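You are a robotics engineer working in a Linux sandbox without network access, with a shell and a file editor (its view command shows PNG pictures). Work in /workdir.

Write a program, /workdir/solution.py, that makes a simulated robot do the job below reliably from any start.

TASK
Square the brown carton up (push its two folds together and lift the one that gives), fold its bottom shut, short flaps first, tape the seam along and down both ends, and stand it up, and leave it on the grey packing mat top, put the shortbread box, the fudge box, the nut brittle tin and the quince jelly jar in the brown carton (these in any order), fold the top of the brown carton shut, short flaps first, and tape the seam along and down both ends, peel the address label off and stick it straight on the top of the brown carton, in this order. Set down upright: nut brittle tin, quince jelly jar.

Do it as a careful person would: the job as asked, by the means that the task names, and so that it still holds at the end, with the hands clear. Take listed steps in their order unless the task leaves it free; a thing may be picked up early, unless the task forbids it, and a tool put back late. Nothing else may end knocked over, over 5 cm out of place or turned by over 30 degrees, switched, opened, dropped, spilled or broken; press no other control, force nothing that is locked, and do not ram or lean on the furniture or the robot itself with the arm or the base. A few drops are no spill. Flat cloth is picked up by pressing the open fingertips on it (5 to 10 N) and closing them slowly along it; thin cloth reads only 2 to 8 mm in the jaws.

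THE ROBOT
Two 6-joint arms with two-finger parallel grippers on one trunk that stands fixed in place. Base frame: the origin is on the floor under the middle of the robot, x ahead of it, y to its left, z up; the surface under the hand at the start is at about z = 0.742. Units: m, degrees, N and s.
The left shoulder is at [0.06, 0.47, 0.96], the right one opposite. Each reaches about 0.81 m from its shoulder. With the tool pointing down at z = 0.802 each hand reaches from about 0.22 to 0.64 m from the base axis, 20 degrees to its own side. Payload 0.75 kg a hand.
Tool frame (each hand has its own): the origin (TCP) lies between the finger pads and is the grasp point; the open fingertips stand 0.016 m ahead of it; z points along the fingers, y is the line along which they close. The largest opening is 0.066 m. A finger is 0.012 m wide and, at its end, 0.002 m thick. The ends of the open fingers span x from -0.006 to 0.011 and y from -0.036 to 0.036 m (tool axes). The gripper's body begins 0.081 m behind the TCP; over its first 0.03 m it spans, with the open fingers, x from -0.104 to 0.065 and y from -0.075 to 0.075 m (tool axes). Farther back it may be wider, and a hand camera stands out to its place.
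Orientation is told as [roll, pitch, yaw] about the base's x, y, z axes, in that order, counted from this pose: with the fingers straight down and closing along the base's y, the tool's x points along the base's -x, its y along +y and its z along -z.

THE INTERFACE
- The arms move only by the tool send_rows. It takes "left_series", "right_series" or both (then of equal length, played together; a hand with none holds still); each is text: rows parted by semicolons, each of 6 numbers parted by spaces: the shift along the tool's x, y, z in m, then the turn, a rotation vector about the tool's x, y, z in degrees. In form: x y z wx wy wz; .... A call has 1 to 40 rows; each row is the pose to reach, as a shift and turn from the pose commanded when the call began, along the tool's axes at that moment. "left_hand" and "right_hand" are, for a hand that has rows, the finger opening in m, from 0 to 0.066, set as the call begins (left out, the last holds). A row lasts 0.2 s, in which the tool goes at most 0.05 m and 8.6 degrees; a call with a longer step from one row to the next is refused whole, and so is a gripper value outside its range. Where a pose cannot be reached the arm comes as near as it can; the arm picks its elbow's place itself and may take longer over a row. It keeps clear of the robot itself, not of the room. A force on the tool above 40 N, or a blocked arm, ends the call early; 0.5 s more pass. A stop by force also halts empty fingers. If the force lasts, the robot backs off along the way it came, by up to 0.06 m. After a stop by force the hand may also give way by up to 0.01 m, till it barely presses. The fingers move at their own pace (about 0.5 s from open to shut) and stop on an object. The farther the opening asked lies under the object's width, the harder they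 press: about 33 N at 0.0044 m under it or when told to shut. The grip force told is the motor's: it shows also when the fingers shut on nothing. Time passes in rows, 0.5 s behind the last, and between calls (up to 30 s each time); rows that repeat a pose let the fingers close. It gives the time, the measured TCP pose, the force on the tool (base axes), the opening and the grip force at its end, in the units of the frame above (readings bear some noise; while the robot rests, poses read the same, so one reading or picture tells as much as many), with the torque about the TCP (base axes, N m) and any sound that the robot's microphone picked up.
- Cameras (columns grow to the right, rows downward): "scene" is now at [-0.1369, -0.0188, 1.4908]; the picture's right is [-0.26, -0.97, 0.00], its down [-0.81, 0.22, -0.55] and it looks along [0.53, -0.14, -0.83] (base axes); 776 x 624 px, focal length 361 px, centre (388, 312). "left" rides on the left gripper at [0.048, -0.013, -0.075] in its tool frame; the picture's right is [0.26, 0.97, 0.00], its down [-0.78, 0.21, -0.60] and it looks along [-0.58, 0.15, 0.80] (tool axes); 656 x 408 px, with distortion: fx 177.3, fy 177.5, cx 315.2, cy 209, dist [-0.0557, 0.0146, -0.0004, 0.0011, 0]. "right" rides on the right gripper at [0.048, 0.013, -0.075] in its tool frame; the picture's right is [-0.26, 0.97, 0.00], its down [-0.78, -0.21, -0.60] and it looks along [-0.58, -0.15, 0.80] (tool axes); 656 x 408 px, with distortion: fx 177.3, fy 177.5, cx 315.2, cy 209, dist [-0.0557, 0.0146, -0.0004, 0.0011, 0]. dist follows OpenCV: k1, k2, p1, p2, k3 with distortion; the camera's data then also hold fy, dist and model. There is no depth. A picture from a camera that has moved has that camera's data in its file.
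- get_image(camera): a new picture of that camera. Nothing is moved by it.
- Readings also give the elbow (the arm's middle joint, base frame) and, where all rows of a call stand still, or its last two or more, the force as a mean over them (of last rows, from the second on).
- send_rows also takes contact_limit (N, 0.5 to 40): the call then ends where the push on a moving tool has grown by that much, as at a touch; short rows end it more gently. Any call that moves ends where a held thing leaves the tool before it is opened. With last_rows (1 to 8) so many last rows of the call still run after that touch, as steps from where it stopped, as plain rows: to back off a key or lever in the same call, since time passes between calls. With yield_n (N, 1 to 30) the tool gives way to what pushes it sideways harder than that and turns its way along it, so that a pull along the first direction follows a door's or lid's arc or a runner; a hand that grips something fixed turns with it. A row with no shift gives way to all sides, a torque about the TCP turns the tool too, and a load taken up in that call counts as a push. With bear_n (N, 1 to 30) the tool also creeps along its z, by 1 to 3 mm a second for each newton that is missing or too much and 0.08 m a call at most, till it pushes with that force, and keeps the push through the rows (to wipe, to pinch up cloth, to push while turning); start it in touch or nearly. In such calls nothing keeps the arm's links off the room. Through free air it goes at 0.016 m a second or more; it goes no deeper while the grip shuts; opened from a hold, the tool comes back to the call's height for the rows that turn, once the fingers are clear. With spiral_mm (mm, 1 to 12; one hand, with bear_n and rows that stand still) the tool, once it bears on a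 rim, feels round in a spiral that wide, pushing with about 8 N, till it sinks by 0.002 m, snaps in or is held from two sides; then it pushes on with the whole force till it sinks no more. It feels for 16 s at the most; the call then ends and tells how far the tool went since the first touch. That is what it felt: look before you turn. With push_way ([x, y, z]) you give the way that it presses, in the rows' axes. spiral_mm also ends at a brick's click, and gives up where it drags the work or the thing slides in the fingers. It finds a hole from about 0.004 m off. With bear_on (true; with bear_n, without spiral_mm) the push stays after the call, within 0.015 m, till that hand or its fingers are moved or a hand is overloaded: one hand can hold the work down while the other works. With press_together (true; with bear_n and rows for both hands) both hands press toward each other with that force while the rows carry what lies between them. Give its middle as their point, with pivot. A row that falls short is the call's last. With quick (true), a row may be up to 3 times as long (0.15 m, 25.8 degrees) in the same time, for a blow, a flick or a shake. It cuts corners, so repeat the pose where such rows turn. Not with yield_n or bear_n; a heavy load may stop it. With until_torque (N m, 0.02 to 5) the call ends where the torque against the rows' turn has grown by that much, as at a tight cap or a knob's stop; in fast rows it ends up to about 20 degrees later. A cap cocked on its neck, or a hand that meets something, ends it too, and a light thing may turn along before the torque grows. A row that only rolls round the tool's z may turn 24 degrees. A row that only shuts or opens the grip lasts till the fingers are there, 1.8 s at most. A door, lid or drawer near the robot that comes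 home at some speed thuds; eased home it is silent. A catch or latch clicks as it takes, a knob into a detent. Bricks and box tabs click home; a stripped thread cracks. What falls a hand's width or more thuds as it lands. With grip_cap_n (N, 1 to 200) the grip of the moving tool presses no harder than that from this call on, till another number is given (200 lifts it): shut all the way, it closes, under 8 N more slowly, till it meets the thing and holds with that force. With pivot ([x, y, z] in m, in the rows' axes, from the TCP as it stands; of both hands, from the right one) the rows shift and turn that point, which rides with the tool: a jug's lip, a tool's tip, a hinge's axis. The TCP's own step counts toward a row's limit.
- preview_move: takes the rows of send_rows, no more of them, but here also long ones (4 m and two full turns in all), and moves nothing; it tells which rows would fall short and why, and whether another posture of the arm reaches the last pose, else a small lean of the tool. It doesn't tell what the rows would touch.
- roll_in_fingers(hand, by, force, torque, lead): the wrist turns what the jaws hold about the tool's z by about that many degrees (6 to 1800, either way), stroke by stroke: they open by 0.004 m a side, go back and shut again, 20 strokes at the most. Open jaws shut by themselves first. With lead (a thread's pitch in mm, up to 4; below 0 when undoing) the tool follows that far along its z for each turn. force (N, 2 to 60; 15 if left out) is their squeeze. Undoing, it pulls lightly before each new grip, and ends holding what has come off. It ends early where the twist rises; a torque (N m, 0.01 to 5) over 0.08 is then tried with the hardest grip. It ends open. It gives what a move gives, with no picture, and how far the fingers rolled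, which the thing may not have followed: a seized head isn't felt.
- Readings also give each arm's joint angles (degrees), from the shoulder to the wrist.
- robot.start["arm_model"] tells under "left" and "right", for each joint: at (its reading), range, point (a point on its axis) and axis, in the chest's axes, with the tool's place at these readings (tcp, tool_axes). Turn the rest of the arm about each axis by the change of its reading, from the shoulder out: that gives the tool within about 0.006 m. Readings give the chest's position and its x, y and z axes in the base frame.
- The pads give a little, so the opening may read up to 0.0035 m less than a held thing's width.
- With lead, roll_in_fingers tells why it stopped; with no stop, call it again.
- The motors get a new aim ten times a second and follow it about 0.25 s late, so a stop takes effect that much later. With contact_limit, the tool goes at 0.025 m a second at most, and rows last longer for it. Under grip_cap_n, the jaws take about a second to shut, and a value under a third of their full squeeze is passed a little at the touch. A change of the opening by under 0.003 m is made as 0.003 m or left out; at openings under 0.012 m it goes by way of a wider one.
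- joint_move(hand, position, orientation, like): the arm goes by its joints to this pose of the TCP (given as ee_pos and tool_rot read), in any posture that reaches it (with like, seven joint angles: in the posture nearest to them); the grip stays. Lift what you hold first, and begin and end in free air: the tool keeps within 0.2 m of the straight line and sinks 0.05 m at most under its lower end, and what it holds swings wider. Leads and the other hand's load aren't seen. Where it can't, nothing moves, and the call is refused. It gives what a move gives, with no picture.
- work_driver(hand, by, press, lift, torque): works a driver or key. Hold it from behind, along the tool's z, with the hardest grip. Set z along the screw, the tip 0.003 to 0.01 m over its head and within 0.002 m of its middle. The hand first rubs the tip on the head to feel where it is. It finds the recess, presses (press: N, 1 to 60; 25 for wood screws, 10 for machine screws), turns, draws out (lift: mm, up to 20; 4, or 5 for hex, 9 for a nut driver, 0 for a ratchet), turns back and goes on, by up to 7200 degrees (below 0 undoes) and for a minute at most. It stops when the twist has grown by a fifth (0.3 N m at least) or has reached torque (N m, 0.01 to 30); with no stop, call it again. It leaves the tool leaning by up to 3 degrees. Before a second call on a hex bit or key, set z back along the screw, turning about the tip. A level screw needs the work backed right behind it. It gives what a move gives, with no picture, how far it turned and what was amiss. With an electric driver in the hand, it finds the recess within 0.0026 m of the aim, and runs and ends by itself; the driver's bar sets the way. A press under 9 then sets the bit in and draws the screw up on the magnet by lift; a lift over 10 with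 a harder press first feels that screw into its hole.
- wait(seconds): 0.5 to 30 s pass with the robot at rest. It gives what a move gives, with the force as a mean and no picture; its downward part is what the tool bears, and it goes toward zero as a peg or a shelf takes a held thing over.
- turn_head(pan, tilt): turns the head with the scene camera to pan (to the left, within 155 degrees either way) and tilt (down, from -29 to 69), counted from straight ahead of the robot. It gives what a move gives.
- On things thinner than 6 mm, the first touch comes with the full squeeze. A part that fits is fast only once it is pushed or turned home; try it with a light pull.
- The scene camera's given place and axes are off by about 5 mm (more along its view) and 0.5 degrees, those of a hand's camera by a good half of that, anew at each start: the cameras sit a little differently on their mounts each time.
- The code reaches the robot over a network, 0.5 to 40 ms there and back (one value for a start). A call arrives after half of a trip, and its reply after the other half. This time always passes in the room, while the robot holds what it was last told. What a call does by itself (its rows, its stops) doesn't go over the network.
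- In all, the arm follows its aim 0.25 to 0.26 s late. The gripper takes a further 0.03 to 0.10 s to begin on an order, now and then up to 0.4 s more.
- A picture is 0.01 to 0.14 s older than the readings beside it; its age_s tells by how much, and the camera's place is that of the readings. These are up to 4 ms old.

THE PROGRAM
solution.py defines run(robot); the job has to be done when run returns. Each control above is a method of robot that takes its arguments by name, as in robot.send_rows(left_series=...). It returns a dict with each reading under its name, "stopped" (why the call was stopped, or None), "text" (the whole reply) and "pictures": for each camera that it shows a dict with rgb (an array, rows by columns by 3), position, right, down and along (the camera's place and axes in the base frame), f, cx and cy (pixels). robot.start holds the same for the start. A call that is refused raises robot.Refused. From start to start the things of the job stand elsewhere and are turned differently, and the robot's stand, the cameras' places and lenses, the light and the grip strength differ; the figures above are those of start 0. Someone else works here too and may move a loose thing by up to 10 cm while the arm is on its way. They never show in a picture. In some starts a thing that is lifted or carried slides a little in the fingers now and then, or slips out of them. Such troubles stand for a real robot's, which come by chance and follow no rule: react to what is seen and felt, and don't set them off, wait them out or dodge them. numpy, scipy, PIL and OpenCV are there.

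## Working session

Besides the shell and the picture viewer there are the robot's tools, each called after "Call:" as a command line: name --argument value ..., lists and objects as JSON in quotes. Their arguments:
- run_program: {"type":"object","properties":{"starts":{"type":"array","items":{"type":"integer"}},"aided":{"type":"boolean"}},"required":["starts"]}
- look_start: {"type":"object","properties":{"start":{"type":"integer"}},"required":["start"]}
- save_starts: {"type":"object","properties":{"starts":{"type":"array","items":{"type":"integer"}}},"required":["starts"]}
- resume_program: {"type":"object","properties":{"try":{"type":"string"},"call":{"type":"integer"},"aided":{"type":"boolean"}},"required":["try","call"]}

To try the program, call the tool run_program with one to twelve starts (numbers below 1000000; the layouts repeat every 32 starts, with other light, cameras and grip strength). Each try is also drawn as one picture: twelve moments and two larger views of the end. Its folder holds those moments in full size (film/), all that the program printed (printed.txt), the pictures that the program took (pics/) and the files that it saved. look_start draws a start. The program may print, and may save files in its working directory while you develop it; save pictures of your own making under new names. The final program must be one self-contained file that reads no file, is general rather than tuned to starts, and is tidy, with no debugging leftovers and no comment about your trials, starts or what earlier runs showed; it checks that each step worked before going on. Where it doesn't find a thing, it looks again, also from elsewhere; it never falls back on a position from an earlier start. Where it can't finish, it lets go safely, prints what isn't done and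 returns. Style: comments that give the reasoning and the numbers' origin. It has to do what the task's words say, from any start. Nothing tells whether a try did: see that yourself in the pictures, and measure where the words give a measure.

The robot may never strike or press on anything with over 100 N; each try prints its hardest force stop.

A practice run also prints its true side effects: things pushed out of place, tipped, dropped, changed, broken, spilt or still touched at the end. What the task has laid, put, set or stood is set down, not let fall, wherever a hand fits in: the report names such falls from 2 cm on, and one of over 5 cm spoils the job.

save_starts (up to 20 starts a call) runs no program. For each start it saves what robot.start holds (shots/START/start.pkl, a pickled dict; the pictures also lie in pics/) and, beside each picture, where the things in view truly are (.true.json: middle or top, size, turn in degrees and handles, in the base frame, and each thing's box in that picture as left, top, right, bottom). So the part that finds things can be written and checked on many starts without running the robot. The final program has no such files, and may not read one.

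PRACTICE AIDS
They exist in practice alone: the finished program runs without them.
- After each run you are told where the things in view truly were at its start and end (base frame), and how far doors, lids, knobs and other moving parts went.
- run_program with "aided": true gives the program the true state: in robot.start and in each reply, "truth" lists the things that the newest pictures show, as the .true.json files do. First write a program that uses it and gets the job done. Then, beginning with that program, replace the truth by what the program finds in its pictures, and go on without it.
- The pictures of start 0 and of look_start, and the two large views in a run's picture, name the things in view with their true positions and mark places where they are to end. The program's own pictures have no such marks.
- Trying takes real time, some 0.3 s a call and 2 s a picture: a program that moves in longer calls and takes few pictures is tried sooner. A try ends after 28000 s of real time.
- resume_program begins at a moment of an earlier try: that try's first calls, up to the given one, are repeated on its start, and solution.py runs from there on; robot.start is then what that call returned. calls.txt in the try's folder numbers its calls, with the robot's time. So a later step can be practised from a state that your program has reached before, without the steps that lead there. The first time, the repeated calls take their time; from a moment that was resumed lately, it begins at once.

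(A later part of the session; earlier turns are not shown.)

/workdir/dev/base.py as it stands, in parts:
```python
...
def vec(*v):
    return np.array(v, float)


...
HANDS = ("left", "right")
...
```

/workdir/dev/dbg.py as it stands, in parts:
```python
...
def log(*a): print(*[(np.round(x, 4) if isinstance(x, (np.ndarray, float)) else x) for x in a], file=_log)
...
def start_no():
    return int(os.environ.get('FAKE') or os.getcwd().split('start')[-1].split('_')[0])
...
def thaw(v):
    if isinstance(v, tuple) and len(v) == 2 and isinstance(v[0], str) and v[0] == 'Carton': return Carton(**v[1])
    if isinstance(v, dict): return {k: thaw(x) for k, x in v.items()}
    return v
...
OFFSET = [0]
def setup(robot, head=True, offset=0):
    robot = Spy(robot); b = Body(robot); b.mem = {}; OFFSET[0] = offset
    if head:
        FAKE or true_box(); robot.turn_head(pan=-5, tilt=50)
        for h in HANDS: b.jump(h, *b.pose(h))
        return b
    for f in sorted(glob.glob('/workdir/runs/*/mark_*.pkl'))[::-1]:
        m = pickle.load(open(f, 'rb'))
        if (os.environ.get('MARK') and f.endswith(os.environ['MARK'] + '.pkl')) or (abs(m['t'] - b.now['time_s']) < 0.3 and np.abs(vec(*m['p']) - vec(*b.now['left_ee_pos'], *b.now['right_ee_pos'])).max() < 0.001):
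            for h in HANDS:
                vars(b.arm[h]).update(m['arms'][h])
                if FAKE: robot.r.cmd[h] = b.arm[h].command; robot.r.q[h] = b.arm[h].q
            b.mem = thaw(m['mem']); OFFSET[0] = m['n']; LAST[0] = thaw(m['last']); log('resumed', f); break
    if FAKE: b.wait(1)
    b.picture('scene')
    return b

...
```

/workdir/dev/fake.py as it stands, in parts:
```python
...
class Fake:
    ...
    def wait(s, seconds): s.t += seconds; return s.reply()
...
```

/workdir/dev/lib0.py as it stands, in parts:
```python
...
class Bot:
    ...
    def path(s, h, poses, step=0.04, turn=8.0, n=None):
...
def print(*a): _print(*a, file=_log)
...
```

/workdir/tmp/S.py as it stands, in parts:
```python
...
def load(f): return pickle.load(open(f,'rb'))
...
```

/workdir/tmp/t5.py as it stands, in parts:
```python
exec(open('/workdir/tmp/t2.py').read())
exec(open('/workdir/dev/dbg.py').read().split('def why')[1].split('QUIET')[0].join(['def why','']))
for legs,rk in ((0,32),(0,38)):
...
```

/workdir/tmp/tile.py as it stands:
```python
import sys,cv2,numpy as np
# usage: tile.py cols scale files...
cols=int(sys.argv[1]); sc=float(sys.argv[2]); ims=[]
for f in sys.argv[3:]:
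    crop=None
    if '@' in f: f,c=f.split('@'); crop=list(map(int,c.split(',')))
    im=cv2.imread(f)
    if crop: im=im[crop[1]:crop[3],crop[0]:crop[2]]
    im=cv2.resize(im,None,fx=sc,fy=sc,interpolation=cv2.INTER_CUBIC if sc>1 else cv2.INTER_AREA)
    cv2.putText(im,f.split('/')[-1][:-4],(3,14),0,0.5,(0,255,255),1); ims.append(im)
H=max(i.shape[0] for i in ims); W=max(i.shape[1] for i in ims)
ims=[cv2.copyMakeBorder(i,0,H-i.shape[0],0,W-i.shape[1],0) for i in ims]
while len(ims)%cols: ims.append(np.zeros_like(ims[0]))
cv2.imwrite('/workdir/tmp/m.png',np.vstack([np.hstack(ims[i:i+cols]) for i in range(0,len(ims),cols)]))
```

```bash
cd /workdir && cat dev/job4.py dev/e22.py dev/e24.py; cat runs/062_start4/log.txt | head -20; cat runs/062_start4/printed.txt | tail -20; grep -n "MARK" runs/061_start4/log.txt; sed -n 636,642p runs/061_start4/calls.txt | cut -c1-200
```

```text
# ---------------------------------------------------------------- the goods

SIZES = {"nut brittle tin": (0.051, 0.051, 0.062), "quince jelly jar": (0.048, 0.048, 0.058),
         "fudge box": (0.075, 0.05, 0.036), "shortbread box": (0.11, 0.046, 0.04), "label feeder": (0.12, 0.118, 0.075)}


class Thing:
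    """A box or can that stands at (x, y) on `floor`, its length along `yaw`."""

    def __init__(self, name, x, y, yaw=0.0, floor=TABLE, lean=0.0):
        self.name, self.foot, self.yaw, self.size = name, vec(x, y, floor), yaw, vec(*SIZES[name])
        self.lean = lean  # about its length, while it is being set down
        self.round = self.size[0] == self.size[1]
        self.top = self.foot + self.size[2] * EZ

    def __call__(self, points):
        """The thing as an obstacle."""
        x, y, z = np.abs((points - self.foot) @ rz(self.yaw)).T
        half, above = self.size / 2, points[:, 2] - self.top[2]
        return outside(np.hypot(x, y) - half[0], above) if self.round else outside(x - half[0], y - half[1], above)

    def rim(self):
        """Points round its foot."""
        ring = np.array([flat(a) for a in range(0, 360, 15)])
        ring = ring if self.round else (ring * 1.5).clip(-1, 1)
        return self.foot + (ring * self.size / 2) @ rz(self.yaw).T

    def azimuths(self, hand):
        """The ways in which the fingers may lean with the jaws across its width, the handiest first."""
        reach = heading(self.foot - SHOULDER[hand])
        return [reach + a for a in (0, 30, -30, 60, -60, 90, -90)] if self.round else [reach + wrap(self.yaw - reach, 180)]

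    def grasp(self, azimuth, tilt, roll):
        """High up, so that the gripper's rail stays above the carton's walls."""
        lean = turn(self.lean * flat(self.yaw))
        height = self.size[2] - (0.008 if self.round else 0.004)
        return self.foot + lean[:, 2] * height + abs(sin(self.lean)) * self.size[1] / 2 * EZ, lean @ aim(azimuth, tilt, roll)


def finger_room(pose, opening, obstacles):
    """Room (m) around the fingers, wedges that widen by 17 degrees outward and by 13 and 24 to their sides."""
    points = np.array([(x, side * (opening / 2 + 0.003 + 0.3 * back), 0.016 - back) for back in np.arange(0, 0.08, 0.015)
                       for x in (-0.006 - 0.23 * back, 0.002, 0.011 + 0.44 * back) for side in (1, -1)])
    return min(solid(pose[0] + points @ pose[1].T).min() for solid in obstacles)


def plan_move(hand, thing, targets, obstacles, over, tilts):
    """A route that takes a thing to one of these places with its foot as high as `over`; None if there is none."""
    def fits(pose, opening):
        return (overreach(hand, *pose) < 0 and finger_room(pose, opening, obstacles) > 0.003
                and rate_route(hand, [pose], obstacles, least=3)[1] is not None)

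    def options():
        for tilt, roll in product(tilts, (0, 180)):
            picks = [a for a in thing.azimuths(hand) if fits(thing.grasp(a, tilt, roll), 0.066)]
            for target in targets if picks else ():
                drops = [a for a in target.azimuths(hand) if fits(target.grasp(a, tilt, roll), thing.size[1] + 0.006)]
                yield from product([target], picks[:2], drops[:2], [tilt], [roll], (0, 18))

    def move_a_thing(target, pick, drop, tilt, roll, lean):
        start, end = thing.grasp(pick, tilt, roll), target.grasp(drop, tilt, roll)
        up = [(raised(pose, over - at.foot[2])[0], aim(azimuth, tilt + lean, roll)) for pose, at, azimuth in ((start, thing, pick), (end, target, drop))]
        return [up[0], raised(start, 0.05), start, raised(start, 0.05), *up, raised(end, 0.07), end, raised(end, 0.07), up[1]]

    try:
        option, q = choose(hand, move_a_thing, options(), obstacles, 8, 1)
    except Stuck:
        return None
    return hand, thing, option[0], move_a_thing(*option), q


def move_thing(b, hand, thing, target, route, q):
    b.jump(hand, *route[0], like=q)
    b.move(hand, route[1], jaws=0.066)
    b.settle(hand); show(b, 'above')
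    b.move(hand, route[2], step=0.015)
    b.grip(hand, 0.0); show(b, 'grip')
    b.holding = True
    b.move(hand, *route[3:7], step=0.025)
    b.settle(hand); show(b, 'over')
    b.move(hand, raised(route[7], 0.02), step=0.015)
    b.move(hand, raised(route[7], -0.004), step=0.004, contact_limit=10); show(b, 'down')
    b.holding = False
    b.grip(hand, thing.size[1] + 0.007)
    b.move(hand, *route[8:], step=0.02); show(b, 'free')


def slots(carton, name, packed):
    """Free places for a thing in the carton: cans on the bare floor between the short flaps, boxes on those flaps."""
    yaw = wrap(carton.yaw, 180)
    spots = (((0, -0.026, BOARD, 0), (0, 0.038, BOARD, 0)) if Thing(name, 0, 0).round
             else ((0.066, 0, 2 * BOARD, -11), (-0.066, 0, 2 * BOARD, 11)))
    places = [Thing(name, *(carton.centre + rz(yaw) @ vec(x, y, 0))[:2], yaw + 90, MAT + floor, lean) for x, y, floor, lean in spots]
    return [place for place in places if all(other(place.rim()).min() > 0 for other in packed)]


def free_spots(thing, mat, obstacles):
    """Places on the table beside the mat, the nearest to the robot's middle first."""
    spots = [Thing(thing.name, x, y, heading(vec(x, y, 0) - SHOULDER["right"]) + turned)
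             for x in mat[0] + np.arange(-0.14, 0.1, 0.025) for y in mat[1] + np.arange(0, 0.34, 0.025)
             for turned in ((0,) if thing.round else (15, 45, -15))]
    spots = [spot for spot in spots if spot.rim()[:, 0].min() > mat[0] - 0.185
             and all(solid(spot.rim() + z * EZ).min() > 0.03 for solid in obstacles for z in (0.01, 0.11, 0.15))]
    return sorted(spots, key=lambda spot: np.linalg.norm(spot.foot[:2] - (0.2, 0)))


INTO_CARTON, ON_TABLE = (0.91, (8, 0, 16, 24)), (0.825, (8, 20, 32, 45))


def plan_packing(carton, loose, packed, mat, obstacles):
    """The next move: a thing goes straight into the carton, or to a spot from which the right hand can take it there."""
    def around(thing):
        return [carton, *obstacles, *packed, *[other for other in loose if other is not thing]]

    # The boxes go in first: the taller cans would leave the fingers no room beside them.
    due = [thing for thing in loose if not thing.round] or loose
    for thing, hand in product(due, ("right", "left")):
        if plan := plan_move(hand, thing, slots(carton, thing.name, packed), around(thing), *INTO_CARTON):
            return plan, True
    crowding = [thing for thing in loose if thing not in due and min(box(thing.rim()).min() for box in due) < 0.03]
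    for thing in due + crowding:
        for spot in free_spots(thing, mat, around(thing))[:40]:
            if plan_move("right", spot, slots(carton, thing.name, packed), around(thing), *INTO_CARTON):
                for hand in HANDS:
                    if plan := plan_move(hand, thing, [spot], around(thing), *ON_TABLE):
                        return plan, False
    raise Stuck("no hand can bring the %s to the carton" % loose[0].name)


look = true_carton
def true_things(b, old=None):
    if FAKE and old: return old
    FAKE or b.picture('scene')
    return [Thing(k, *TRUTH[k]['centre'][:2], TRUTH[k]['yaw'], TRUTH[k]['centre'][2] - SIZES[k][2] / 2) for k in ([t.name for t in old] if old is not None else list(SIZES)[:4])]
def run(robot):
    b = setup(robot, False, 498); inject(b); m = (0.46, -0.16); ob = [true_feeder(), post(m[0] + 0.05, m[1] - 0.29, 0.055, 0.80)]
    try:
        if FAKE: park(b, *HANDS)
        c = look(b, on_end(0.449, -0.243, -15, legs=0).folded(-54, 0, 1, 2, 3)); show(b, 'J'); loose = true_things(b); loose, packed = loose[:2], loose[2:]
        while loose:
            (hand, th, to, route, q), done = plan_packing(c, loose, packed, m, ob); SHOW[:] = [th.name]; log(hand, th.name, th.foot, to.foot, to.yaw)
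            move_thing(b, hand, th, to, route, q); park(b, hand); i = loose.index(th)
            if done: loose.pop(i); packed.append(to)
            else: loose[i] = to
            loose = true_things(b, loose) if loose else []; c = look(b, c); show(b, 'after')
        snap(b, 'K'); SHOW[:] = []; b.mem['c'] = c; mark(b, 'K')
        c = slide(b, c, 0.44, -0.14, -98, ob); show(b, 'turned'); b.mem['c'] = c; mark(b, 'L0')
        c = fold_short_flaps(b, c, 1, 134, ob); park(b, *HANDS); c = look(b, c); show(b, 'L1'); b.mem['c'] = c; mark(b, 'L1')
    except Stuck as e: log('STUCK', e)


look = true_carton
def gun_now():
    g = TRUTH['red tape gun']; return vec(*g['centre']) + rz(g['yaw']) @ vec(0.0305, 0.009, 0), g['yaw']
def run(robot):
    b = setup(robot, False); m = (0.46, -0.16); ob = [true_feeder(), post(m[0] + 0.05, m[1] - 0.29, 0.055, 0.80)]
    try:
        c = look(b, b.mem['c']); show(b, 'L2')
        c = fold_over_short_flaps(b, c, ob); park(b, 'right'); c = look(b, c); show(b, 'L3'); snap(b, 'L3'); gun = gun_now()
        take_gun(b, *gun); b.mem.update(c=c, gun=gun)
        top, t = lid(c); left = np.cross(t, EZ); hold = [GUN_HOLD]
        def measure(name=None):
            tool_now = b.pose('right'); g = true_gun(b, placed(tool_now, relative(hold[0], (np.zeros(3), np.eye(3)))), name); h = relative(g, tool_now)
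            r = g[0] + g[1] @ ROLLER - top; log('#%d s%.3f y%.3f z%.4f rake %.0f lean %.1f skew %.1f' % (b.robot.n, r @ t, r @ left, r[2], math.degrees(math.atan2(-g[1][2, 0], -g[1][:, 0] @ t)), math.degrees(g[1][2, 2]), math.degrees(g[1][:, 2] @ t)), 'roller in tool', (1000 * (relative(h, (ROLLER, np.eye(3)))[0] - relative(GUN_HOLD, (ROLLER, np.eye(3)))[0])).round(), turn_between(GUN_HOLD[1], h[1]).round(), b.force('right').round(), '' if FAKE else true_box().centre.round(3)); return h
        def tape(): return sum(tape_route(c, hold[0], 36), [])
        _, q = choose('right', tape, [()], [c])
        b.jump('right', *tape()[0][:2], like=q); b.move('right', tape()[0]); b.settle('right'); hold[0] = measure('ready'); snap(b, 'ready_r', 'right'); b.mem['hold'] = hold[0]; mark(b, 'ready')
        parts = tape_route(c, hold[0], 36)
        def go(ws):
            for w in ws: b.move('right', w, step=0.006, swing=3); measure()
        b.move('right', *parts[0]); b.settle('right'); measure()
        go(parts[1])
        b.move('left', raised(b.goal('left'), 0.03), step=0.01); b.shift('left', 0.09 * left + 0.03 * EZ)
        go(parts[2])
        R = aim(heading(t) + 120, 55, 180 if b.goal('left')[1][2, 0] > 0 else 0); route = [put(top + y * left + z * EZ, R, fingertip()) for y, z in ((0.09, 0.05), (0.055, 0.02), (0.055, 0))]
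        b.move('left', *route[:2], jaws=0.0); b.move('left', route[2], pushing(route[2], -14 * EZ), step=0.005); show(b, 'pressed')
        go(parts[3])
        b.move('right', *parts[4]); b.shift('right', -0.12 * left); measure()
        b.move('left', route[1], route[0]); lay_gun(b, *gun); park(b, *HANDS); snap(b, 'M'); c = look(b, c); show(b, 'M'); b.mem['c'] = c; mark(b, 'M')
    except Stuck as e: log('STUCK', e)
Traceback (most recent call last):
  File "solution.py", line 1442, in run
    c = b.mem['c']; gun = b.mem['gun']
        ~~~~~^^^^^
KeyError: 'c'
21:MARK ready call 639
53:MARK M call 691
636 846.3 s send_rows
637 846.3 s get_image
638 846.4 s get_image
639 847.4 s wait
640 848.9 s send_rows
641 849.6 s send_rows
642 850.4 s send_rows
```

```bash
cd /workdir && python3 - <<'E'
import re
s=open('dev/dbg.py').read()
a=s.index("    for f in sorted(glob.glob('/workdir/runs/*/mark_*.pkl'))[::-1]:")
z=s.index("    if FAKE: b.wait(1)")
new='''    def cost(f):
        m = pickle.load(open(f, 'rb'))
        if os.environ.get('MARK'): return 0 if f.endswith(os.environ['MARK'] + '.pkl') else 1e9
        return abs(m['t'] - b.now['time_s']) / 3 + 200 * np.abs(vec(*m['p']) - vec(*b.now['left_ee_pos'], *b.now['right_ee_pos'])).max()
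    f = min(sorted(glob.glob('/workdir/runs/*_start%d/mark_*.pkl' % start_no()))[::-1], key=cost, default=None)
    if f and cost(f) < 5:
        m = pickle.load(open(f, 'rb'))
        for h in HANDS:
            vars(b.arm[h]).update(m['arms'][h])
            if FAKE: robot.r.cmd[h] = b.arm[h].command; robot.r.q[h] = b.arm[h].q
        b.mem = thaw(m['mem']); OFFSET[0] = m['n']; LAST[0] = thaw(m['last']); log('resumed', f, m['t'] - b.now['time_s'], vec(*m['p']) - vec(*b.now['left_ee_pos'], *b.now['right_ee_pos']))
    else: log('NO MARK', f, f and cost(f), b.now['time_s'])
'''
open('dev/dbg.py','w').write(s[:a]+new+s[z:])
E
python3 - <<'E'
import pickle,sys
sys.path.insert(0,'/workdir')
m=pickle.load(open('/workdir/runs/061_start4/mark_ready.pkl','rb')); print(m['t'],m['p'],m['n'])
E
ls /workdir/runs/062_start4; tail -3 /workdir/runs/062_start4/calls.txt; cd /workdir; ./mk job1 job2 job3 job4 e25; MARK=ready python3 dev/fake.py 4 | tail -5; head -3 tmp/fake/log.txt
```

```text
847.4 [0.3906, -0.0613, 0.8646, 0.6697, -0.2301, 1.0873] 639
calls.txt
film
film.png
log.txt
pics
printed.txt
solution.py
state.pkl
638 845.5 s get_image
639 846.6 s wait
640 846.6 s get_image
fake 4 ok: calls 41 time 77
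resumed /workdir/runs/061_start4/mark_ready.pkl 847.4 [ 0.0671 -0.2033 -0.1989  0.4052 -0.1149  0.0054]
#5 s-0.138 y-0.000 z-0.0514 rake 118 lean -0.0 skew 0.0 [-10.  -1. -17.] [ 0. -0.  1.] 
#6 s-0.126 y-0.000 z-0.0513 rake 118 lean -0.0 skew 0.0 [-10.  -1. -17.] [ 0. -0.  1.] 
```

Call:
resume_program --try "061_start4" --call 639 --aided true

```text
start 4: the program ran to its end; ended at 928 s after 62 calls; force stops 0; side effects: none; picture: runs/063_start4/film.png
truly, at the start (base frame, m): grey packing mat top top [0.46, -0.16, 0.741], turned -90.0 degrees; shortbread box middle [0.419, 0.221, 0.76], turned -85.0 degrees; brown carton inside top [0.415, -0.085, 0.82], turned -90.0 degrees; fudge box middle [0.31, 0.113, 0.758], turned 94.0 degrees; nut brittle tin middle [0.491, 0.116, 0.771], turned -117.0 degrees; quince jelly jar middle [0.486, 0.243, 0.769], turned -96.0 degrees; address label middle [0.58, 0.15, 0.815], turned -90.0 degrees; brown carton left bottom flap middle [0.375, -0.05, 0.75], turned to 0.0 degrees (shut 90.0, open 0.0); brown carton front bottom flap middle [0.371, -0.085, 0.743], turned to 0.0 degrees (shut 90.0, open 0.0); brown carton back bottom flap middle [0.371, -0.235, 0.752], turned to 0.0 degrees (shut 90.0, open 0.0); brown carton left wall middle [0.46, -0.05, 0.75], turned to 2.0 degrees (shut 90.0, open 0.0); brown carton back wall middle [0.46, -0.235, 0.752], turned to 178.0 degrees (shut 90.0, open 0.0); label feeder middle [0.606, 0.15, 0.777], turned -90.0 degrees; brown carton left top flap middle [0.545, -0.05, 0.75], turned to 0.0 degrees (shut 90.0, open 0.0); brown carton front top flap middle [0.549, -0.085, 0.743], turned to 0.0 degrees (shut 90.0, open 0.0)
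truly, at the end (base frame, m): brown carton middle [0.41, -0.176, 0.794], turned 153.0 degrees; fudge box middle [0.505, -0.131, 0.767], turned 64.0 degrees; nut brittle tin middle [0.463, -0.074, 0.776], turned -151.0 degrees; address label middle [0.58, 0.15, 0.815], turned -90.0 degrees; brown carton front top flap middle [0.423, -0.152, 0.871], turned to 46.3 degrees (shut 90.0, open 0.0); red tape gun middle [0.495, -0.469, 0.769], turned 25.0 degrees; brown carton left top flap middle [0.509, -0.142, 0.842], turned to 87.8 degrees (shut 90.0, open 0.0); brown carton right top flap middle [0.379, -0.073, 0.842], turned to 87.9 degrees (shut 90.0, open 0.0); yellow dot key middle [0.321, -0.755, 0.749], turned 0.0 degrees; brown carton back top flap middle [0.464, -0.064, 0.87], turned to 48.7 degrees (shut 90.0, open 0.0); blue dot key middle [0.38, -0.755, 0.749], turned 0.0 degrees
truly, parts that move: brown carton left bottom flap turns from 90 (shut) to 0 (open) degrees: 0 at the start, 0 to 89.7 on the way, 89.7 at the end; brown carton front bottom flap turns from 90 (shut) to 0 (open) degrees: 0 at the start, 0 to 0 on the way, 0 at the end; brown carton back bottom flap turns from 90 (shut) to 0 (open) degrees: 0 at the start, 0 to 0 on the way, 0 at the end; brown carton left wall turns from 90 (shut) to 0 (open) degrees: 2 at the start, 2 to 88.6 on the way, 88.6 at the end; brown carton back wall turns from 90 (shut) to 0 (open) degrees: 178 at the start, 91.3 to 178 on the way, 91.4 at the end; brown carton left top flap turns from 90 (shut) to 0 (open) degrees: 0 at the start, 0 to 90 on the way, 87.8 at the end; brown carton front top flap turns from 90 (shut) to 0 (open) degrees: 0 at the start, 0 to 90.3 on the way, 46.3 at the end; brown carton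 right top flap turns from 90 (shut) to 0 (open) degrees: 90 at the start, 87.9 to 90 on the way, 87.9 at the end
```

```bash
cd /workdir && ./lg 60 200
```

```text
== runs/063_start4
resumed /workdir/runs/061_start4/mark_ready.pkl .8 [-.0004 -.0003 . -.0002 . .0009]
#4 s-.139 y.011 z-.0517 rake 118 lean -1.2 skew 3.8 [-4. -. -5.] [-7. -1. .] [.444 -.107 .794]
#6 s-.131 y.009 z-.0562 rake 117 lean -1.1 skew 3.6 [-5. -2. -6.] [10. 1. -10.] [.444 -.107 .794]
TEXT 7 heard: rip
#8 s-.129 y.014 z-.0669 rake 109 lean -1.5 skew 1.5 [-. -27. -4.] [13. -1. -9.] [.444 -.107 .794]
TEXT 9 heard: rip
#10 s-.127 y.016 z-.0569 rake 109 lean -1.9 skew 1.7 [-1. -29. -5.] [11. -1. -10.] [.444 -.107 .794]
#12 s-.128 y.024 z-.0228 rake 109 lean -4.1 skew 1.8 [3. -33. 1.] [12. -1. -10.] [.444 -.107 .794]
#14 s-.126 y.022 z.0027 rake 108 lean -4.8 skew 2.2 [3. -19. 1.] [9. 2. -7.] [.444 -.107 .793]
#16 s-.111 y.022 z.0135 rake 75 lean -6.0 skew -1.6 [3. -3. 4.] [8. 2. -7.] [.444 -.107 .794]
#18 s-.115 y.022 z.0135 rake 61 lean -6.1 skew -2.2 [4. -5. 4.] [8. 2. -6.] [.444 -.107 .794]
#20 s-.115 y.023 z.0098 rake 59 lean -7.0 skew -1.3 [5. -5. 10.] [8. 1. -2.] [.444 -.107 .793]
#22 s-.115 y.022 z.0099 rake 55 lean -6.0 skew -2.7 [8. -18. 9.] [8. 1. -2.] [.444 -.107 .793]
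#24 s-.050 y.030 z.0145 rake 53 lean -7.1 skew -4.5 [10. -30. 13.] [6. 2. -2.] [.444 -.107 .793]
TEXT 25 heard: snap
#28 s.033 y.034 z.0150 rake 46 lean -7.0 skew -6.3 [9. -13. 14.] [4. 3. 1.] [.444 -.107 .794]
#30 s.091 y.035 z.0149 rake 34 lean -6.0 skew -7.7 [11. -22. 16.] [. . 5.] [.444 -.107 .794]
#32 pressed c[.444 -.107 .794] yaw153 zt180 sk89 f90,90,90,90,47,90,90,90 | l e[1 2 3] F[-2 1 18] w0 r e[-4 2 -1] F[1 -1 4] w23
#34 s.102 y.033 z.0145 rake 32 lean -5.0 skew -8.3 [10. -22. 16.] [1. -3. 4.] [.444 -.107 .794]
#36 s.148 y.034 z-.0141 rake 41 lean -5.0 skew -9.0 [8. 5. 17.] [-1. -4. .] [.444 -.107 .794]
#38 s.138 y.036 z-.0171 rake 40 lean -6.0 skew -8.2 [9. 4. 16.] [-2. -4. -1.] [.444 -.107 .794]
#40 s.125 y.031 z-.0316 rake 47 lean -6.0 skew -4.2 [5. 28. 17.] [-2. 7. -9.] [.444 -.107 .794]
#42 s.125 y.023 z-.0717 rake 46 lean -6.0 skew -.3 [. 29. 7.] [-7. . 2.] [.444 -.107 .794]
#45 s.196 y-.086 z.0518 rake 54 lean -6.9 skew -6.5 [4. 26. 15.] [2. 5. -7.] [.444 -.107 .794]
#50 hanging c[.444 -.107 .794] yaw153 zt180 sk89 f90,90,90,90,46,88,49,88 | l e[2 2 1] F[6 -5 -3] w0 r e[-1 -1 -6] F[0 0 -1] w22
#51 down c[.444 -.107 .794] yaw153 zt180 sk89 f90,90,90,90,46,88,49,88 | l e[1 2 2] F[5 -4 -2] w0 r e[0 -1 2] F[0 0 6] w22
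#53 laid c[.444 -.107 .794] yaw153 zt180 sk89 f90,90,90,90,46,88,49,88 | l e[1 2 3] F[5 -4 -3] w0 r e[1 -1 1] F[1 0 -3] w45
#57 M c[.444 -.107 .794] yaw153 zt180 sk89 f90,90,90,90,46,88,49,88 | l e[1 -1 -5] F[3 -2 2] w0 r e[2 0 -4] F[3 1 1] w45
r look_at_it room 12 (0, 45, .19, 45, 30, -120) [19 53 45 -153 -68 -6] 
MARK M call 701
```

```bash
cd /workdir && sed -n 18,53p runs/061_start4/log.txt | cut -c1-170; python3 tmp/tile.py 2 1.3 runs/061_start4/ready_r.png runs/061_start4/ready.png@250,130,650,400 runs/063_start4/far.png runs/063_start4/M.png@290,220,690,490
```

```text
#27 up c[ 0.444 -0.107  0.794] yaw152 zt180 sk89 f90,90,90,90,90,90,89,90 | l e[-2  2  2] F[-3  3 18] w66 r e[-1 -1 -6] F[-8  0 -8] w22
r tape room 9 () [ 10  40  75 -53 -62  65] 
#37 s-0.165 y-0.024 z0.0559 rake 105 lean 7.1 skew -2.6 roller in tool [-10.  -1. -17.] [ 1. -6. -0.] [10.  2. -8.] [ 0.444 -0.108  0.794]
MARK ready call 639
#43 s-0.137 y0.000 z-0.0527 rake 119 lean 1.0 skew 1.2 roller in tool [-11.  -0. -16.] [-0. -6.  0.] [-6. -1. -0.] [ 0.444 -0.108  0.794]
#45 s-0.130 y-0.003 z-0.0591 rake 117 lean 2.0 skew 2.2 roller in tool [-10.  -1. -17.] [-0. -7.  1.] [ 10.   1. -10.] [ 0.444 -0.108  0.794]
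TEXT 46 heard: rip
#47 s-0.127 y-0.000 z-0.0641 rake 115 lean 1.0 skew -1.4 roller in tool [-10.  -9. -17.] [ 2. -6.  2.] [12. -0. -9.] [ 0.444 -0.108  0.794]
TEXT 48 heard: snap, rip
#49 s-0.128 y0.003 z-0.0269 rake 113 lean 1.8 skew -0.7 roller in tool [ -7. -15. -16.] [ 2. -6.  4.] [ 13.   0. -10.] [ 0.444 -0.108  0.794]
TEXT 50 heard: rip
#51 s-0.121 y0.004 z0.0048 rake 111 lean -0.0 skew 0.4 roller in tool [ -6.  -7. -13.] [ 1. -5.  2.] [ 9.  1. -8.] [ 0.444 -0.108  0.794]
#53 s-0.114 y0.005 z0.0119 rake 75 lean -1.0 skew 1.2 roller in tool [ -5.  -5. -12.] [-0. -5.  1.] [ 7.  3. -9.] [ 0.444 -0.108  0.794]
#55 s-0.115 y0.004 z0.0121 rake 62 lean -0.9 skew -0.1 roller in tool [ -5.  -4. -13.] [ 1. -5.  1.] [ 8.  3. -8.] [ 0.444 -0.108  0.793]
#57 s-0.119 y-0.000 z0.0078 rake 60 lean 0.1 skew -0.1 roller in tool [ -5.  -3. -11.] [ 1. -4.  0.] [ 7.  1. -5.] [ 0.444 -0.108  0.793]
TEXT 58 heard: rip, rip
#59 s-0.046 y0.004 z0.0133 rake 58 lean 0.0 skew -1.7 roller in tool [ -2. -15. -10.] [ 3. -3.  3.] [ 5.  2. -2.] [ 0.444 -0.108  0.793]
TEXT 62 heard: rip, rip
#63 s0.022 y0.003 z0.0124 rake 48 lean 0.1 skew -0.9 roller in tool [ -1. -14. -10.] [ 2. -4.  3.] [ 4.  3. -3.] [ 0.444 -0.108  0.794]
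TEXT 64 heard: rip
#65 s0.087 y0.004 z0.0133 rake 38 lean 0.0 skew -0.6 roller in tool [ -2. -10. -10.] [ 1. -4.  2.] [1. 0. 4.] [ 0.444 -0.108  0.794]
#67 pressed c[ 0.444 -0.108  0.794] yaw153 zt180 sk89 f90,90,90,90,90,90,90,90 | l e[1 2 3] F[-1  1 18] w0 r e[ 4  0 -3] F[-1  1  3] w22
TEXT 68 heard: rip
#69 s0.100 y0.004 z0.0122 rake 37 lean 0.1 skew -0.9 roller in tool [-2. -9. -9.] [ 1. -3.  2.] [ 1. -1.  2.] [ 0.444 -0.108  0.793]
#71 s0.103 y0.005 z0.0144 rake 33 lean -1.0 skew 0.1 roller in tool [ -2. -12. -10.] [ 2. -4.  3.] [-1. -3.  1.] [ 0.444 -0.108  0.793]
TEXT 72 heard: rip
#73 s0.081 y0.004 z0.0137 rake 30 lean -3.1 skew 3.7 roller in tool [ -3.  -9. -11.] [ 2. -4.  2.] [-3. -3.  3.] [ 0.444 -0.108  0.793]
TEXT 74 heard: rip
#75 s0.050 y0.011 z0.0158 rake 15 lean -7.0 skew 2.3 roller in tool [  4. -50.  -0.] [ 4. -0. 13.] [-2. -4.  7.] [ 0.444 -0.108  0.793]
TEXT 76 heard: snap
#78 s0.186 y-0.088 z0.0562 rake 51 lean -6.0 skew -5.4 roller in tool [ 5. 15. 10.] [-2.  2. -4.] [ 2.  6. -7.] [ 0.444 -0.108  0.794]
#83 hanging c[ 0.444 -0.108  0.794] yaw153 zt180 sk89 f90,90,90,90,90,90,90,90 | l e[1 2 2] F[ 4 -3 -2] w0 r e[-1 -1 -7] F[ 2 -1 -2] w22
#84 down c[ 0.444 -0.108  0.794] yaw153 zt180 sk89 f90,90,90,90,90,90,90,90 | l e[1 2 3] F[ 4 -3 -2] w0 r e[ 0 -2  1] F[0 0 6] w22
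#86 laid c[ 0.444 -0.108  0.794] yaw153 zt180 sk89 f90,90,90,90,90,90,90,90 | l e[1 2 4] F[ 4 -3 -2] w0 r e[ 1 -2  0] F[-1  0 -2] w45
#90 M c[ 0.444 -0.108  0.794] yaw153 zt180 sk89 f90,90,90,90,90,90,90,90 | l e[ 1 -1 -5] F[ 3 -1  1] w0 r e[ 2  0 -4] F[4 0 2] w45
MARK M call 691
```

View /workdir/tmp/m.png

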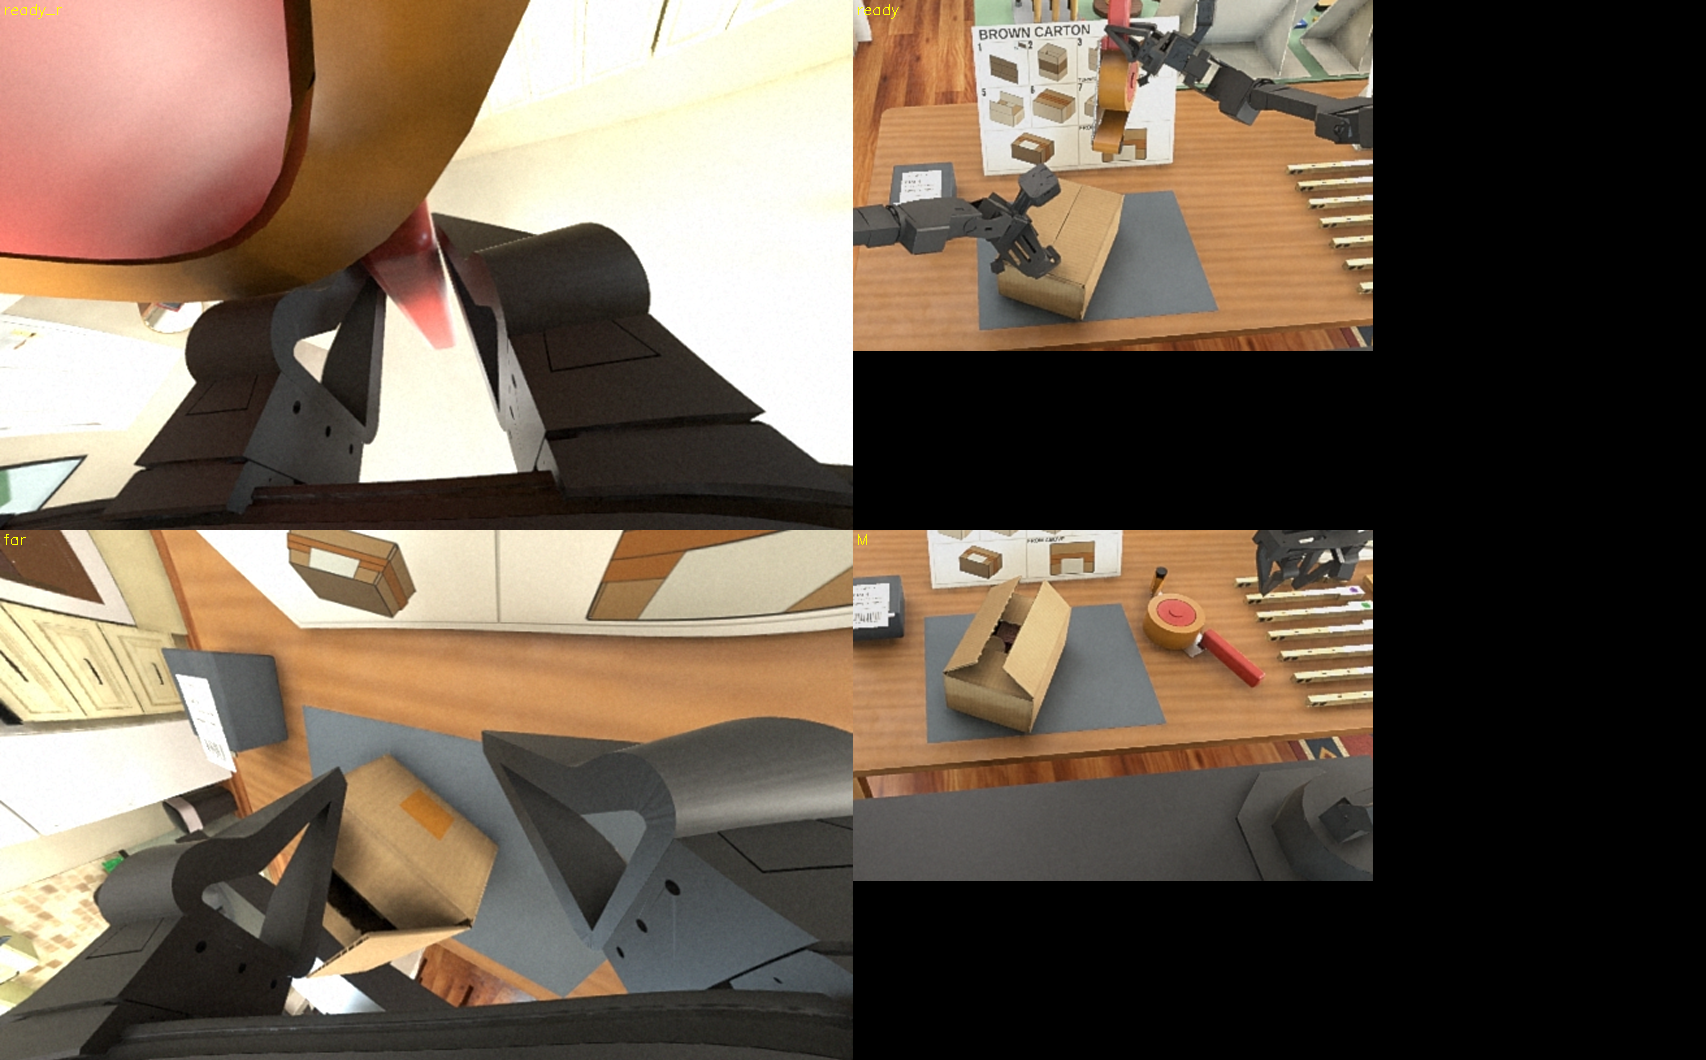

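```bash
cd /workdir && cat dev/see.py && cat tmp/S.py && cat dev/e19.py
```

```text
# ---------------------------------------------------------------- pictures

def blur(image, sigma):
    return cv2.GaussianBlur(image, (0, 0), sigma)


def sample(image, pixels):
    """Values between the pixels; 0 beyond the picture."""
    where = np.float32(pixels).reshape(-1, 1, 2)
    parts = [cv2.remap(image, where[i:i + 30000], None, cv2.INTER_LINEAR) for i in range(0, len(where), 30000)]
    return np.concatenate(parts).reshape(pixels.shape[:-1] + image.shape[2:])


def climb(score, start, steps, finest):
    """Pattern search for the highest score; the steps halve down to `finest` of their first size."""
    best, at, size = score(start), vec(*start), 1.0
    while size >= finest:
        before = best
        for step in np.diag(steps)[np.nonzero(steps)] * size:
            for way in (step, -step):
                tried = best
                while (value := score(at + way)) > best:
                    best, at = value, at + way
                if best > tried:
                    break
        if best == before:
            size /= 2
    return best, at


class View:
    """A picture freed of its lens's distortion, with its camera's pose."""

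    def __init__(self, picture):
        self.focal, self.middle = vec(picture["f"], picture.get("fy", picture["f"])), vec(picture["cx"], picture["cy"]) - 0.5
        axes = np.column_stack([picture["right"], picture["down"], picture["along"]])
        self.pose = self.told = vec(*picture["position"]), Rotation.from_matrix(axes).as_matrix()
        rgb = picture["rgb"]
        if picture.get("dist") is not None:
            rgb = cv2.undistort(rgb, np.vstack([np.column_stack([np.diag(self.focal), self.middle]), EZ]), vec(*picture["dist"]))
        self.rgb = np.float32(rgb)
        self.free = np.ones(rgb.shape[:2], np.float32)  # 0 where the robot is in the way

    def project(self, points, pose=None):
        p, R = pose or self.pose
        local = (points - p) @ R
        return self.middle + self.focal * local[..., :2] / np.maximum(local[..., 2:], 0.005)

    def onto(self, pixels, height):
        """Where the rays of these pixels meet a level plane."""
        rays = np.insert((pixels - self.middle) / self.focal, 2, 1.0, axis=-1) @ self.pose[1].T
        return self.pose[0] + rays * (height - self.pose[0][2]) / np.minimum(rays[..., 2:], -0.01)

    def normals(self, points, along, pose=None):
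        """Pixels of points on lines, and the lines' right-hand normals in the picture."""
        pixels = self.project(points, pose)
        run = self.project(points + 0.001 * along, pose) - pixels
        return pixels, run[..., ::-1] * (-1, 1) / (np.linalg.norm(run, axis=-1, keepdims=True) + 1e-9)

    def hide(self, solids, margin):
        """Mark what lies behind these convex solids."""
        covered = np.zeros(self.free.shape, np.uint8)
        for points in solids:
            cv2.fillConvexPoly(covered, cv2.convexHull(np.int32(self.project(points).clip(-9999, 9999))), 1)
        self.free[cv2.dilate(covered, np.ones((2 * margin + 1,) * 2, np.uint8)) > 0] = 0


class Stencil:
    """Evidence for a thing (-1 to 1 for each pixel) in a window around `point`, at twice the picture's size."""

    def __init__(self, view, evidence, point, radius):
        self.view = view
        half = int(radius * view.focal[0] / np.linalg.norm(point - view.pose[0]) * 2)
        self.origin = view.project(point) - half / 2
        grid = np.float32(self.origin + np.dstack(np.meshgrid(np.arange(2 * half), np.arange(2 * half))) / 2)
        self.evidence = cv2.remap(np.float32(evidence * view.free), grid, None, cv2.INTER_LINEAR)

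    def mask(self, solids):
        mask = np.zeros(self.evidence.shape, np.uint8)
        for points in solids:
            hull = cv2.convexHull(np.float32((self.view.project(points) - self.origin) * 2))
            cv2.fillConvexPoly(mask, np.int32(hull * 16), 1, cv2.LINE_8, 4)
        return mask

    def cover(self, solids):
        """The evidence inside the outline of these convex solids, in pixels."""
        mask = self.mask(solids)
        return cv2.mean(self.evidence, mask)[0] * cv2.countNonZero(mask) / 4

    def match(self, solids):
        """How well outline and evidence agree: their overlap as a share of their union."""
        inside = self.mask(solids) > 0
        seen, refuted = self.evidence > 0.2, self.evidence < -0.2
        return (inside & seen).sum() / max(1, seen.sum() + (inside & refuted).sum())


def finger_solids(pose, opening):
    """Both fingers as wedges, cut off ahead of the hand's camera, and grown by 2 mm."""
    wedge = np.array([(x, y, z) for z, xs, ys in ((0.018, (-0.008, 0.013), (-0.002, 0.006)), (-0.06, (-0.026, 0.048), (-0.002, 0.034)))
                      for x in xs for y in ys]) + (0, opening / 2, 0)
    return [pose[0] + (wedge * (1, side, 1)) @ pose[1].T for side in (1, -1)]


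def arm_solids(hand, pose, q, opening):
    """Fingers, rail, camera with bracket, wrist and forearm, each roughly convex."""
    elbow, wrist = links(hand, q)[:2]
    root, parts = pose[0] - 0.11 * pose[1][:, 2], outline(*pose)
    rail = np.vstack([parts[:28], pose[0] + CUBE * (0.03, 0.065, 0.01) @ pose[1].T - 0.068 * pose[1][:, 2]])
    return (finger_solids(pose, opening) + [rail, np.vstack([parts[28:], parts[28:] - 0.03 * pose[1][:, 2]])]
            + [np.vstack([a + 0.035 * CUBE, b + 0.03 * CUBE]) for a, b in ((wrist, root), (wrist, elbow))])


# ---------------------------------------------------------------- the mat as a yardstick
# The joints read up to 3 degrees off, which puts a fingertip 2 cm from where it is read. But these
# errors stay the same for a whole job, so pictures of the mat's edges from a few postures give them away.

MAT_HALF = vec(0.15, 0.21)


def mat_edges(x, y, yaw):
    """Points along the mat's edges, anticlockwise, and the edges' directions."""
    corners = np.array([(-1, -1), (1, -1), (1, 1), (-1, 1), (-1, -1)]) * MAT_HALF
    points = np.vstack([np.linspace(a, b, 32)[1:-1] for a, b in zip(corners, corners[1:])])
    along = np.repeat([EX, EY, -EX, -EY], 30, axis=0)
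    return vec(x, y, MAT) + np.insert(points, 2, 0.0, axis=1) @ rz(yaw).T, along @ rz(yaw).T


def warmth(view, sigma):
    """Log of red over blue: wood and card are 0.75 warmer than the mat in any light."""
    smooth = np.log(blur(view.rgb, sigma) + 8)
    return smooth[..., 0] - smooth[..., 2]


def edge_score(view, warm, pixels, normals):
    rise = sample(warm, pixels + 3 * normals) - sample(warm, pixels - 3 * normals)
    return (rise.clip(-0.1, 0.5) * sample(view.free, pixels + 3 * normals) * sample(view.free, pixels - 3 * normals)).sum(axis=-1)


def trace_mat(view, edges, pose, reach):
    """Which edge points are seen, and the pixel and normal of each, within `reach` of where they are expected."""
    pixels, normals = view.normals(*edges, pose)
    offsets = np.arange(-reach - 2, reach + 2.1, 0.5)
    line = pixels[:, None] + offsets[:, None] * normals[:, None]
    level, warm, free = (sample(image, line) for image in (blur(view.rgb[..., 0] - view.rgb[..., 2], 0.7), warmth(view, 0.7), view.free))
    rise = (level[:, 6:-2] - level[:, 2:-6]) * (warm[:, 8:] - warm[:, :-8] > 0.25) * (free[:, 8:] * free[:, :-8] > 0.99)
    peak = (rise * np.exp(-(offsets[4:-4] / reach) ** 2 / 2)).argmax(axis=1).clip(1, rise.shape[1] - 2)
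    before, top, after = (rise[np.arange(len(peak)), peak + i] for i in (-1, 0, 1))
    seen = (before > 0) & (after > 0) & (top >= before) & (top > after)
    offset = offsets[4 + peak] + 0.25 * (after - before) / np.maximum(2 * top - before - after, 1e-6)
    return np.nonzero(seen)[0], (pixels + offset[:, None] * normals)[seen], normals[seen]


def misfit(view, points, pose, trace):
    return ((view.project(points[trace[0]], pose) - trace[1]) * trace[2]).sum(axis=1)


def register(view, edges):
    """Trace the mat's edges in a view whose pose may be off by 8 degrees; None if they are not clear."""
    warm = warmth(view, 2.5)
    turns = [vec(0, 0, 0, *w) for w in product(range(-8, 9, 2), range(-8, 9, 2), range(-6, 7, 3))]
    by = max(turns, key=lambda by: edge_score(view, warm, *view.normals(*edges, nudged(view.pose, by))) - 0.2 * np.linalg.norm(by))
    for reach in (9, 6, 4, 3):
        trace = trace_mat(view, edges, nudged(view.pose, by), reach)
        if len(trace[0]) < 25:
            return None
        fit = least_squares(lambda by: np.r_[misfit(view, edges[0], nudged(view.pose, by), trace), by[:3] / 0.02, by[3:] / 6],
                            by, loss="cauchy", f_scale=reach / 6, x_scale=[0.003] * 3 + [1] * 3)
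        by = fit.x
    good = np.abs(fit.fun[:-6]) < 0.7
    plausible = np.linalg.norm(by[:3]) < 0.04 and np.linalg.norm(by[3:]) < 10
    return [part[good] for part in trace] if plausible and good.sum() >= 25 else None


def find_mat(view):
    """The mat's middle and turn, from a search over all of the table that both arms reach."""
    warm = warmth(view, 2.0)
    shifts = np.array([(x, y, 0) for x in np.arange(0.3, 0.66, 0.008) for y in np.arange(-0.45, 0.2, 0.008)])
    found = []
    for yaw in (-8, -4, 0, 4, 8):
        points, along = mat_edges(0, 0, yaw)
        scores = edge_score(view, warm, *view.normals(points + shifts[:, None], along))
        found.append((scores.max(), *shifts[scores.argmax(), :2], yaw))
    return climb(lambda at: edge_score(view, warm, *view.normals(*mat_edges(*at))), max(found)[1:], (0.004, 0.004, 2), 0.1)[1]


def adjust(mat, scene, shots):
    """Fit the mat's place, the scene camera's error and each arm's errors to all traces at once.

    `scene` is (view, trace) and `shots` lists (hand, joints, view, trace). Each arm has its nine
    errors and six for its camera's mount. The spreads are those given for this robot.
    """
    arm_spread = [1.5] * 6 + [0.003] * 3 + [0.003] * 3 + [0.3] * 3
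    spread = vec(0.05, 0.05, 5, 0.005, 0.005, 0.008, 0.5, 0.5, 0.5, *arm_spread, *arm_spread)
    arms = {hand: Arm(hand) for hand in HANDS}

    def misfits(x):
        points, errors = mat_edges(*mat + x[:3])[0], dict(zip(HANDS, x[9:].reshape(2, 15)))
        for hand in HANDS:
            arms[hand].error = errors[hand][:9]
        return [misfit(scene[0], points, nudged(scene[0].told, x[3:9]), scene[1])] + [
            misfit(view, points, nudged(arms[hand].truly(view.told, q), errors[hand][9:]), trace) for hand, q, view, trace in shots]

    while True:
        # Neighbouring edge points err alike, so they count as good to 0.6 pixels though they scatter by 0.15.
        x = spread * least_squares(lambda u: np.r_[np.concatenate(misfits(u * spread)) / 0.6, u], np.zeros(len(spread)), method="lm").x
        errors = [np.sqrt(np.mean(part ** 2)) for part in misfits(x)[1:]]
        note("adjust", np.round(errors, 2))
        if not shots or max(errors) < 0.6:
            return mat + x[:3], x[3:9], dict(zip(HANDS, x[9:].reshape(2, 15))), shots
        shots = [shot for shot, error in zip(shots, errors) if error < max(errors)]
import sys, pickle, glob, json, time
for f in ('base','carton','see'): exec(open('/workdir/dev/%s.py'%f).read())
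np.set_printoptions(precision=2, suppress=True, linewidth=200)
def note(*a): pass
def load(f): return pickle.load(open(f,'rb'))
def shot(n):
    S=load(f'/workdir/shots/{n}/start.pkl'); f=glob.glob(f'/workdir/shots/{n}/pics/*scene*.true.json')[0]
    return S,{t['name']:t for t in json.load(open(f))['things']}
def read_pose(now,h): return vec(*now[h+'_ee_pos']),from_rpy(now[h+'_tool_rot'])
def joints(now,h): return np.delete(now[h+'_joint angles'],2)
def scene_view(pic,now):
    v=View(pic)
    for h in HANDS: v.hide(arm_solids(h,read_pose(now,h),joints(now,h),now[h+'_opening']),2)
    return v


def run(robot):
    b = setup(robot); m = vec(*TRUTH['grey packing mat top']['top'])
    park(b, *HANDS); snap(b, 'scene')
    rng = np.random.default_rng(1); CAM = {'left': vec(-0.58, 0.15, 0.80), 'right': vec(-0.58, -0.15, 0.80)}
    for hand in HANDS:
        b.grip(hand, 0.066); poses = []
        while len(poses) < 22:
            p = vec(rng.uniform(0.28, 0.55), m[1] + rng.uniform(-0.25, 0.35), rng.uniform(0.90, 1.05))
            R = aim(heading(p - SHOULDER[hand]) + rng.uniform(-70, 70), rng.uniform(0, 75), rng.uniform(-180, 180))
            cam = p + R @ vec(0.048, 0, -0.075)
            if unit(m - cam) @ (R @ CAM[hand]) < cos(35): continue
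            room, q = rate_route(hand, [(p, R)], [lambda P: P[:, 2] - 0.86, lambda P: m[0] + 0.22 - P[:, 0]])
            if room > 8 and abs(q[4]) > 12: poses.append((p, R, q))
        k = 0
        while poses:
            p, R, q = poses.pop(int(np.argmin([np.abs(x[2] - b.arm[hand].q).max() for x in poses])))
            try: b.jump(hand, p, R, like=q)
            except Stuck as e: log(e); continue
            b.wait(0.5); snap(b, '%s%02d' % (hand, k), hand)
            if k % 4 == 0: snap(b, 's_%s%02d' % (hand, k))
            k += 1
        park(b, hand)
```

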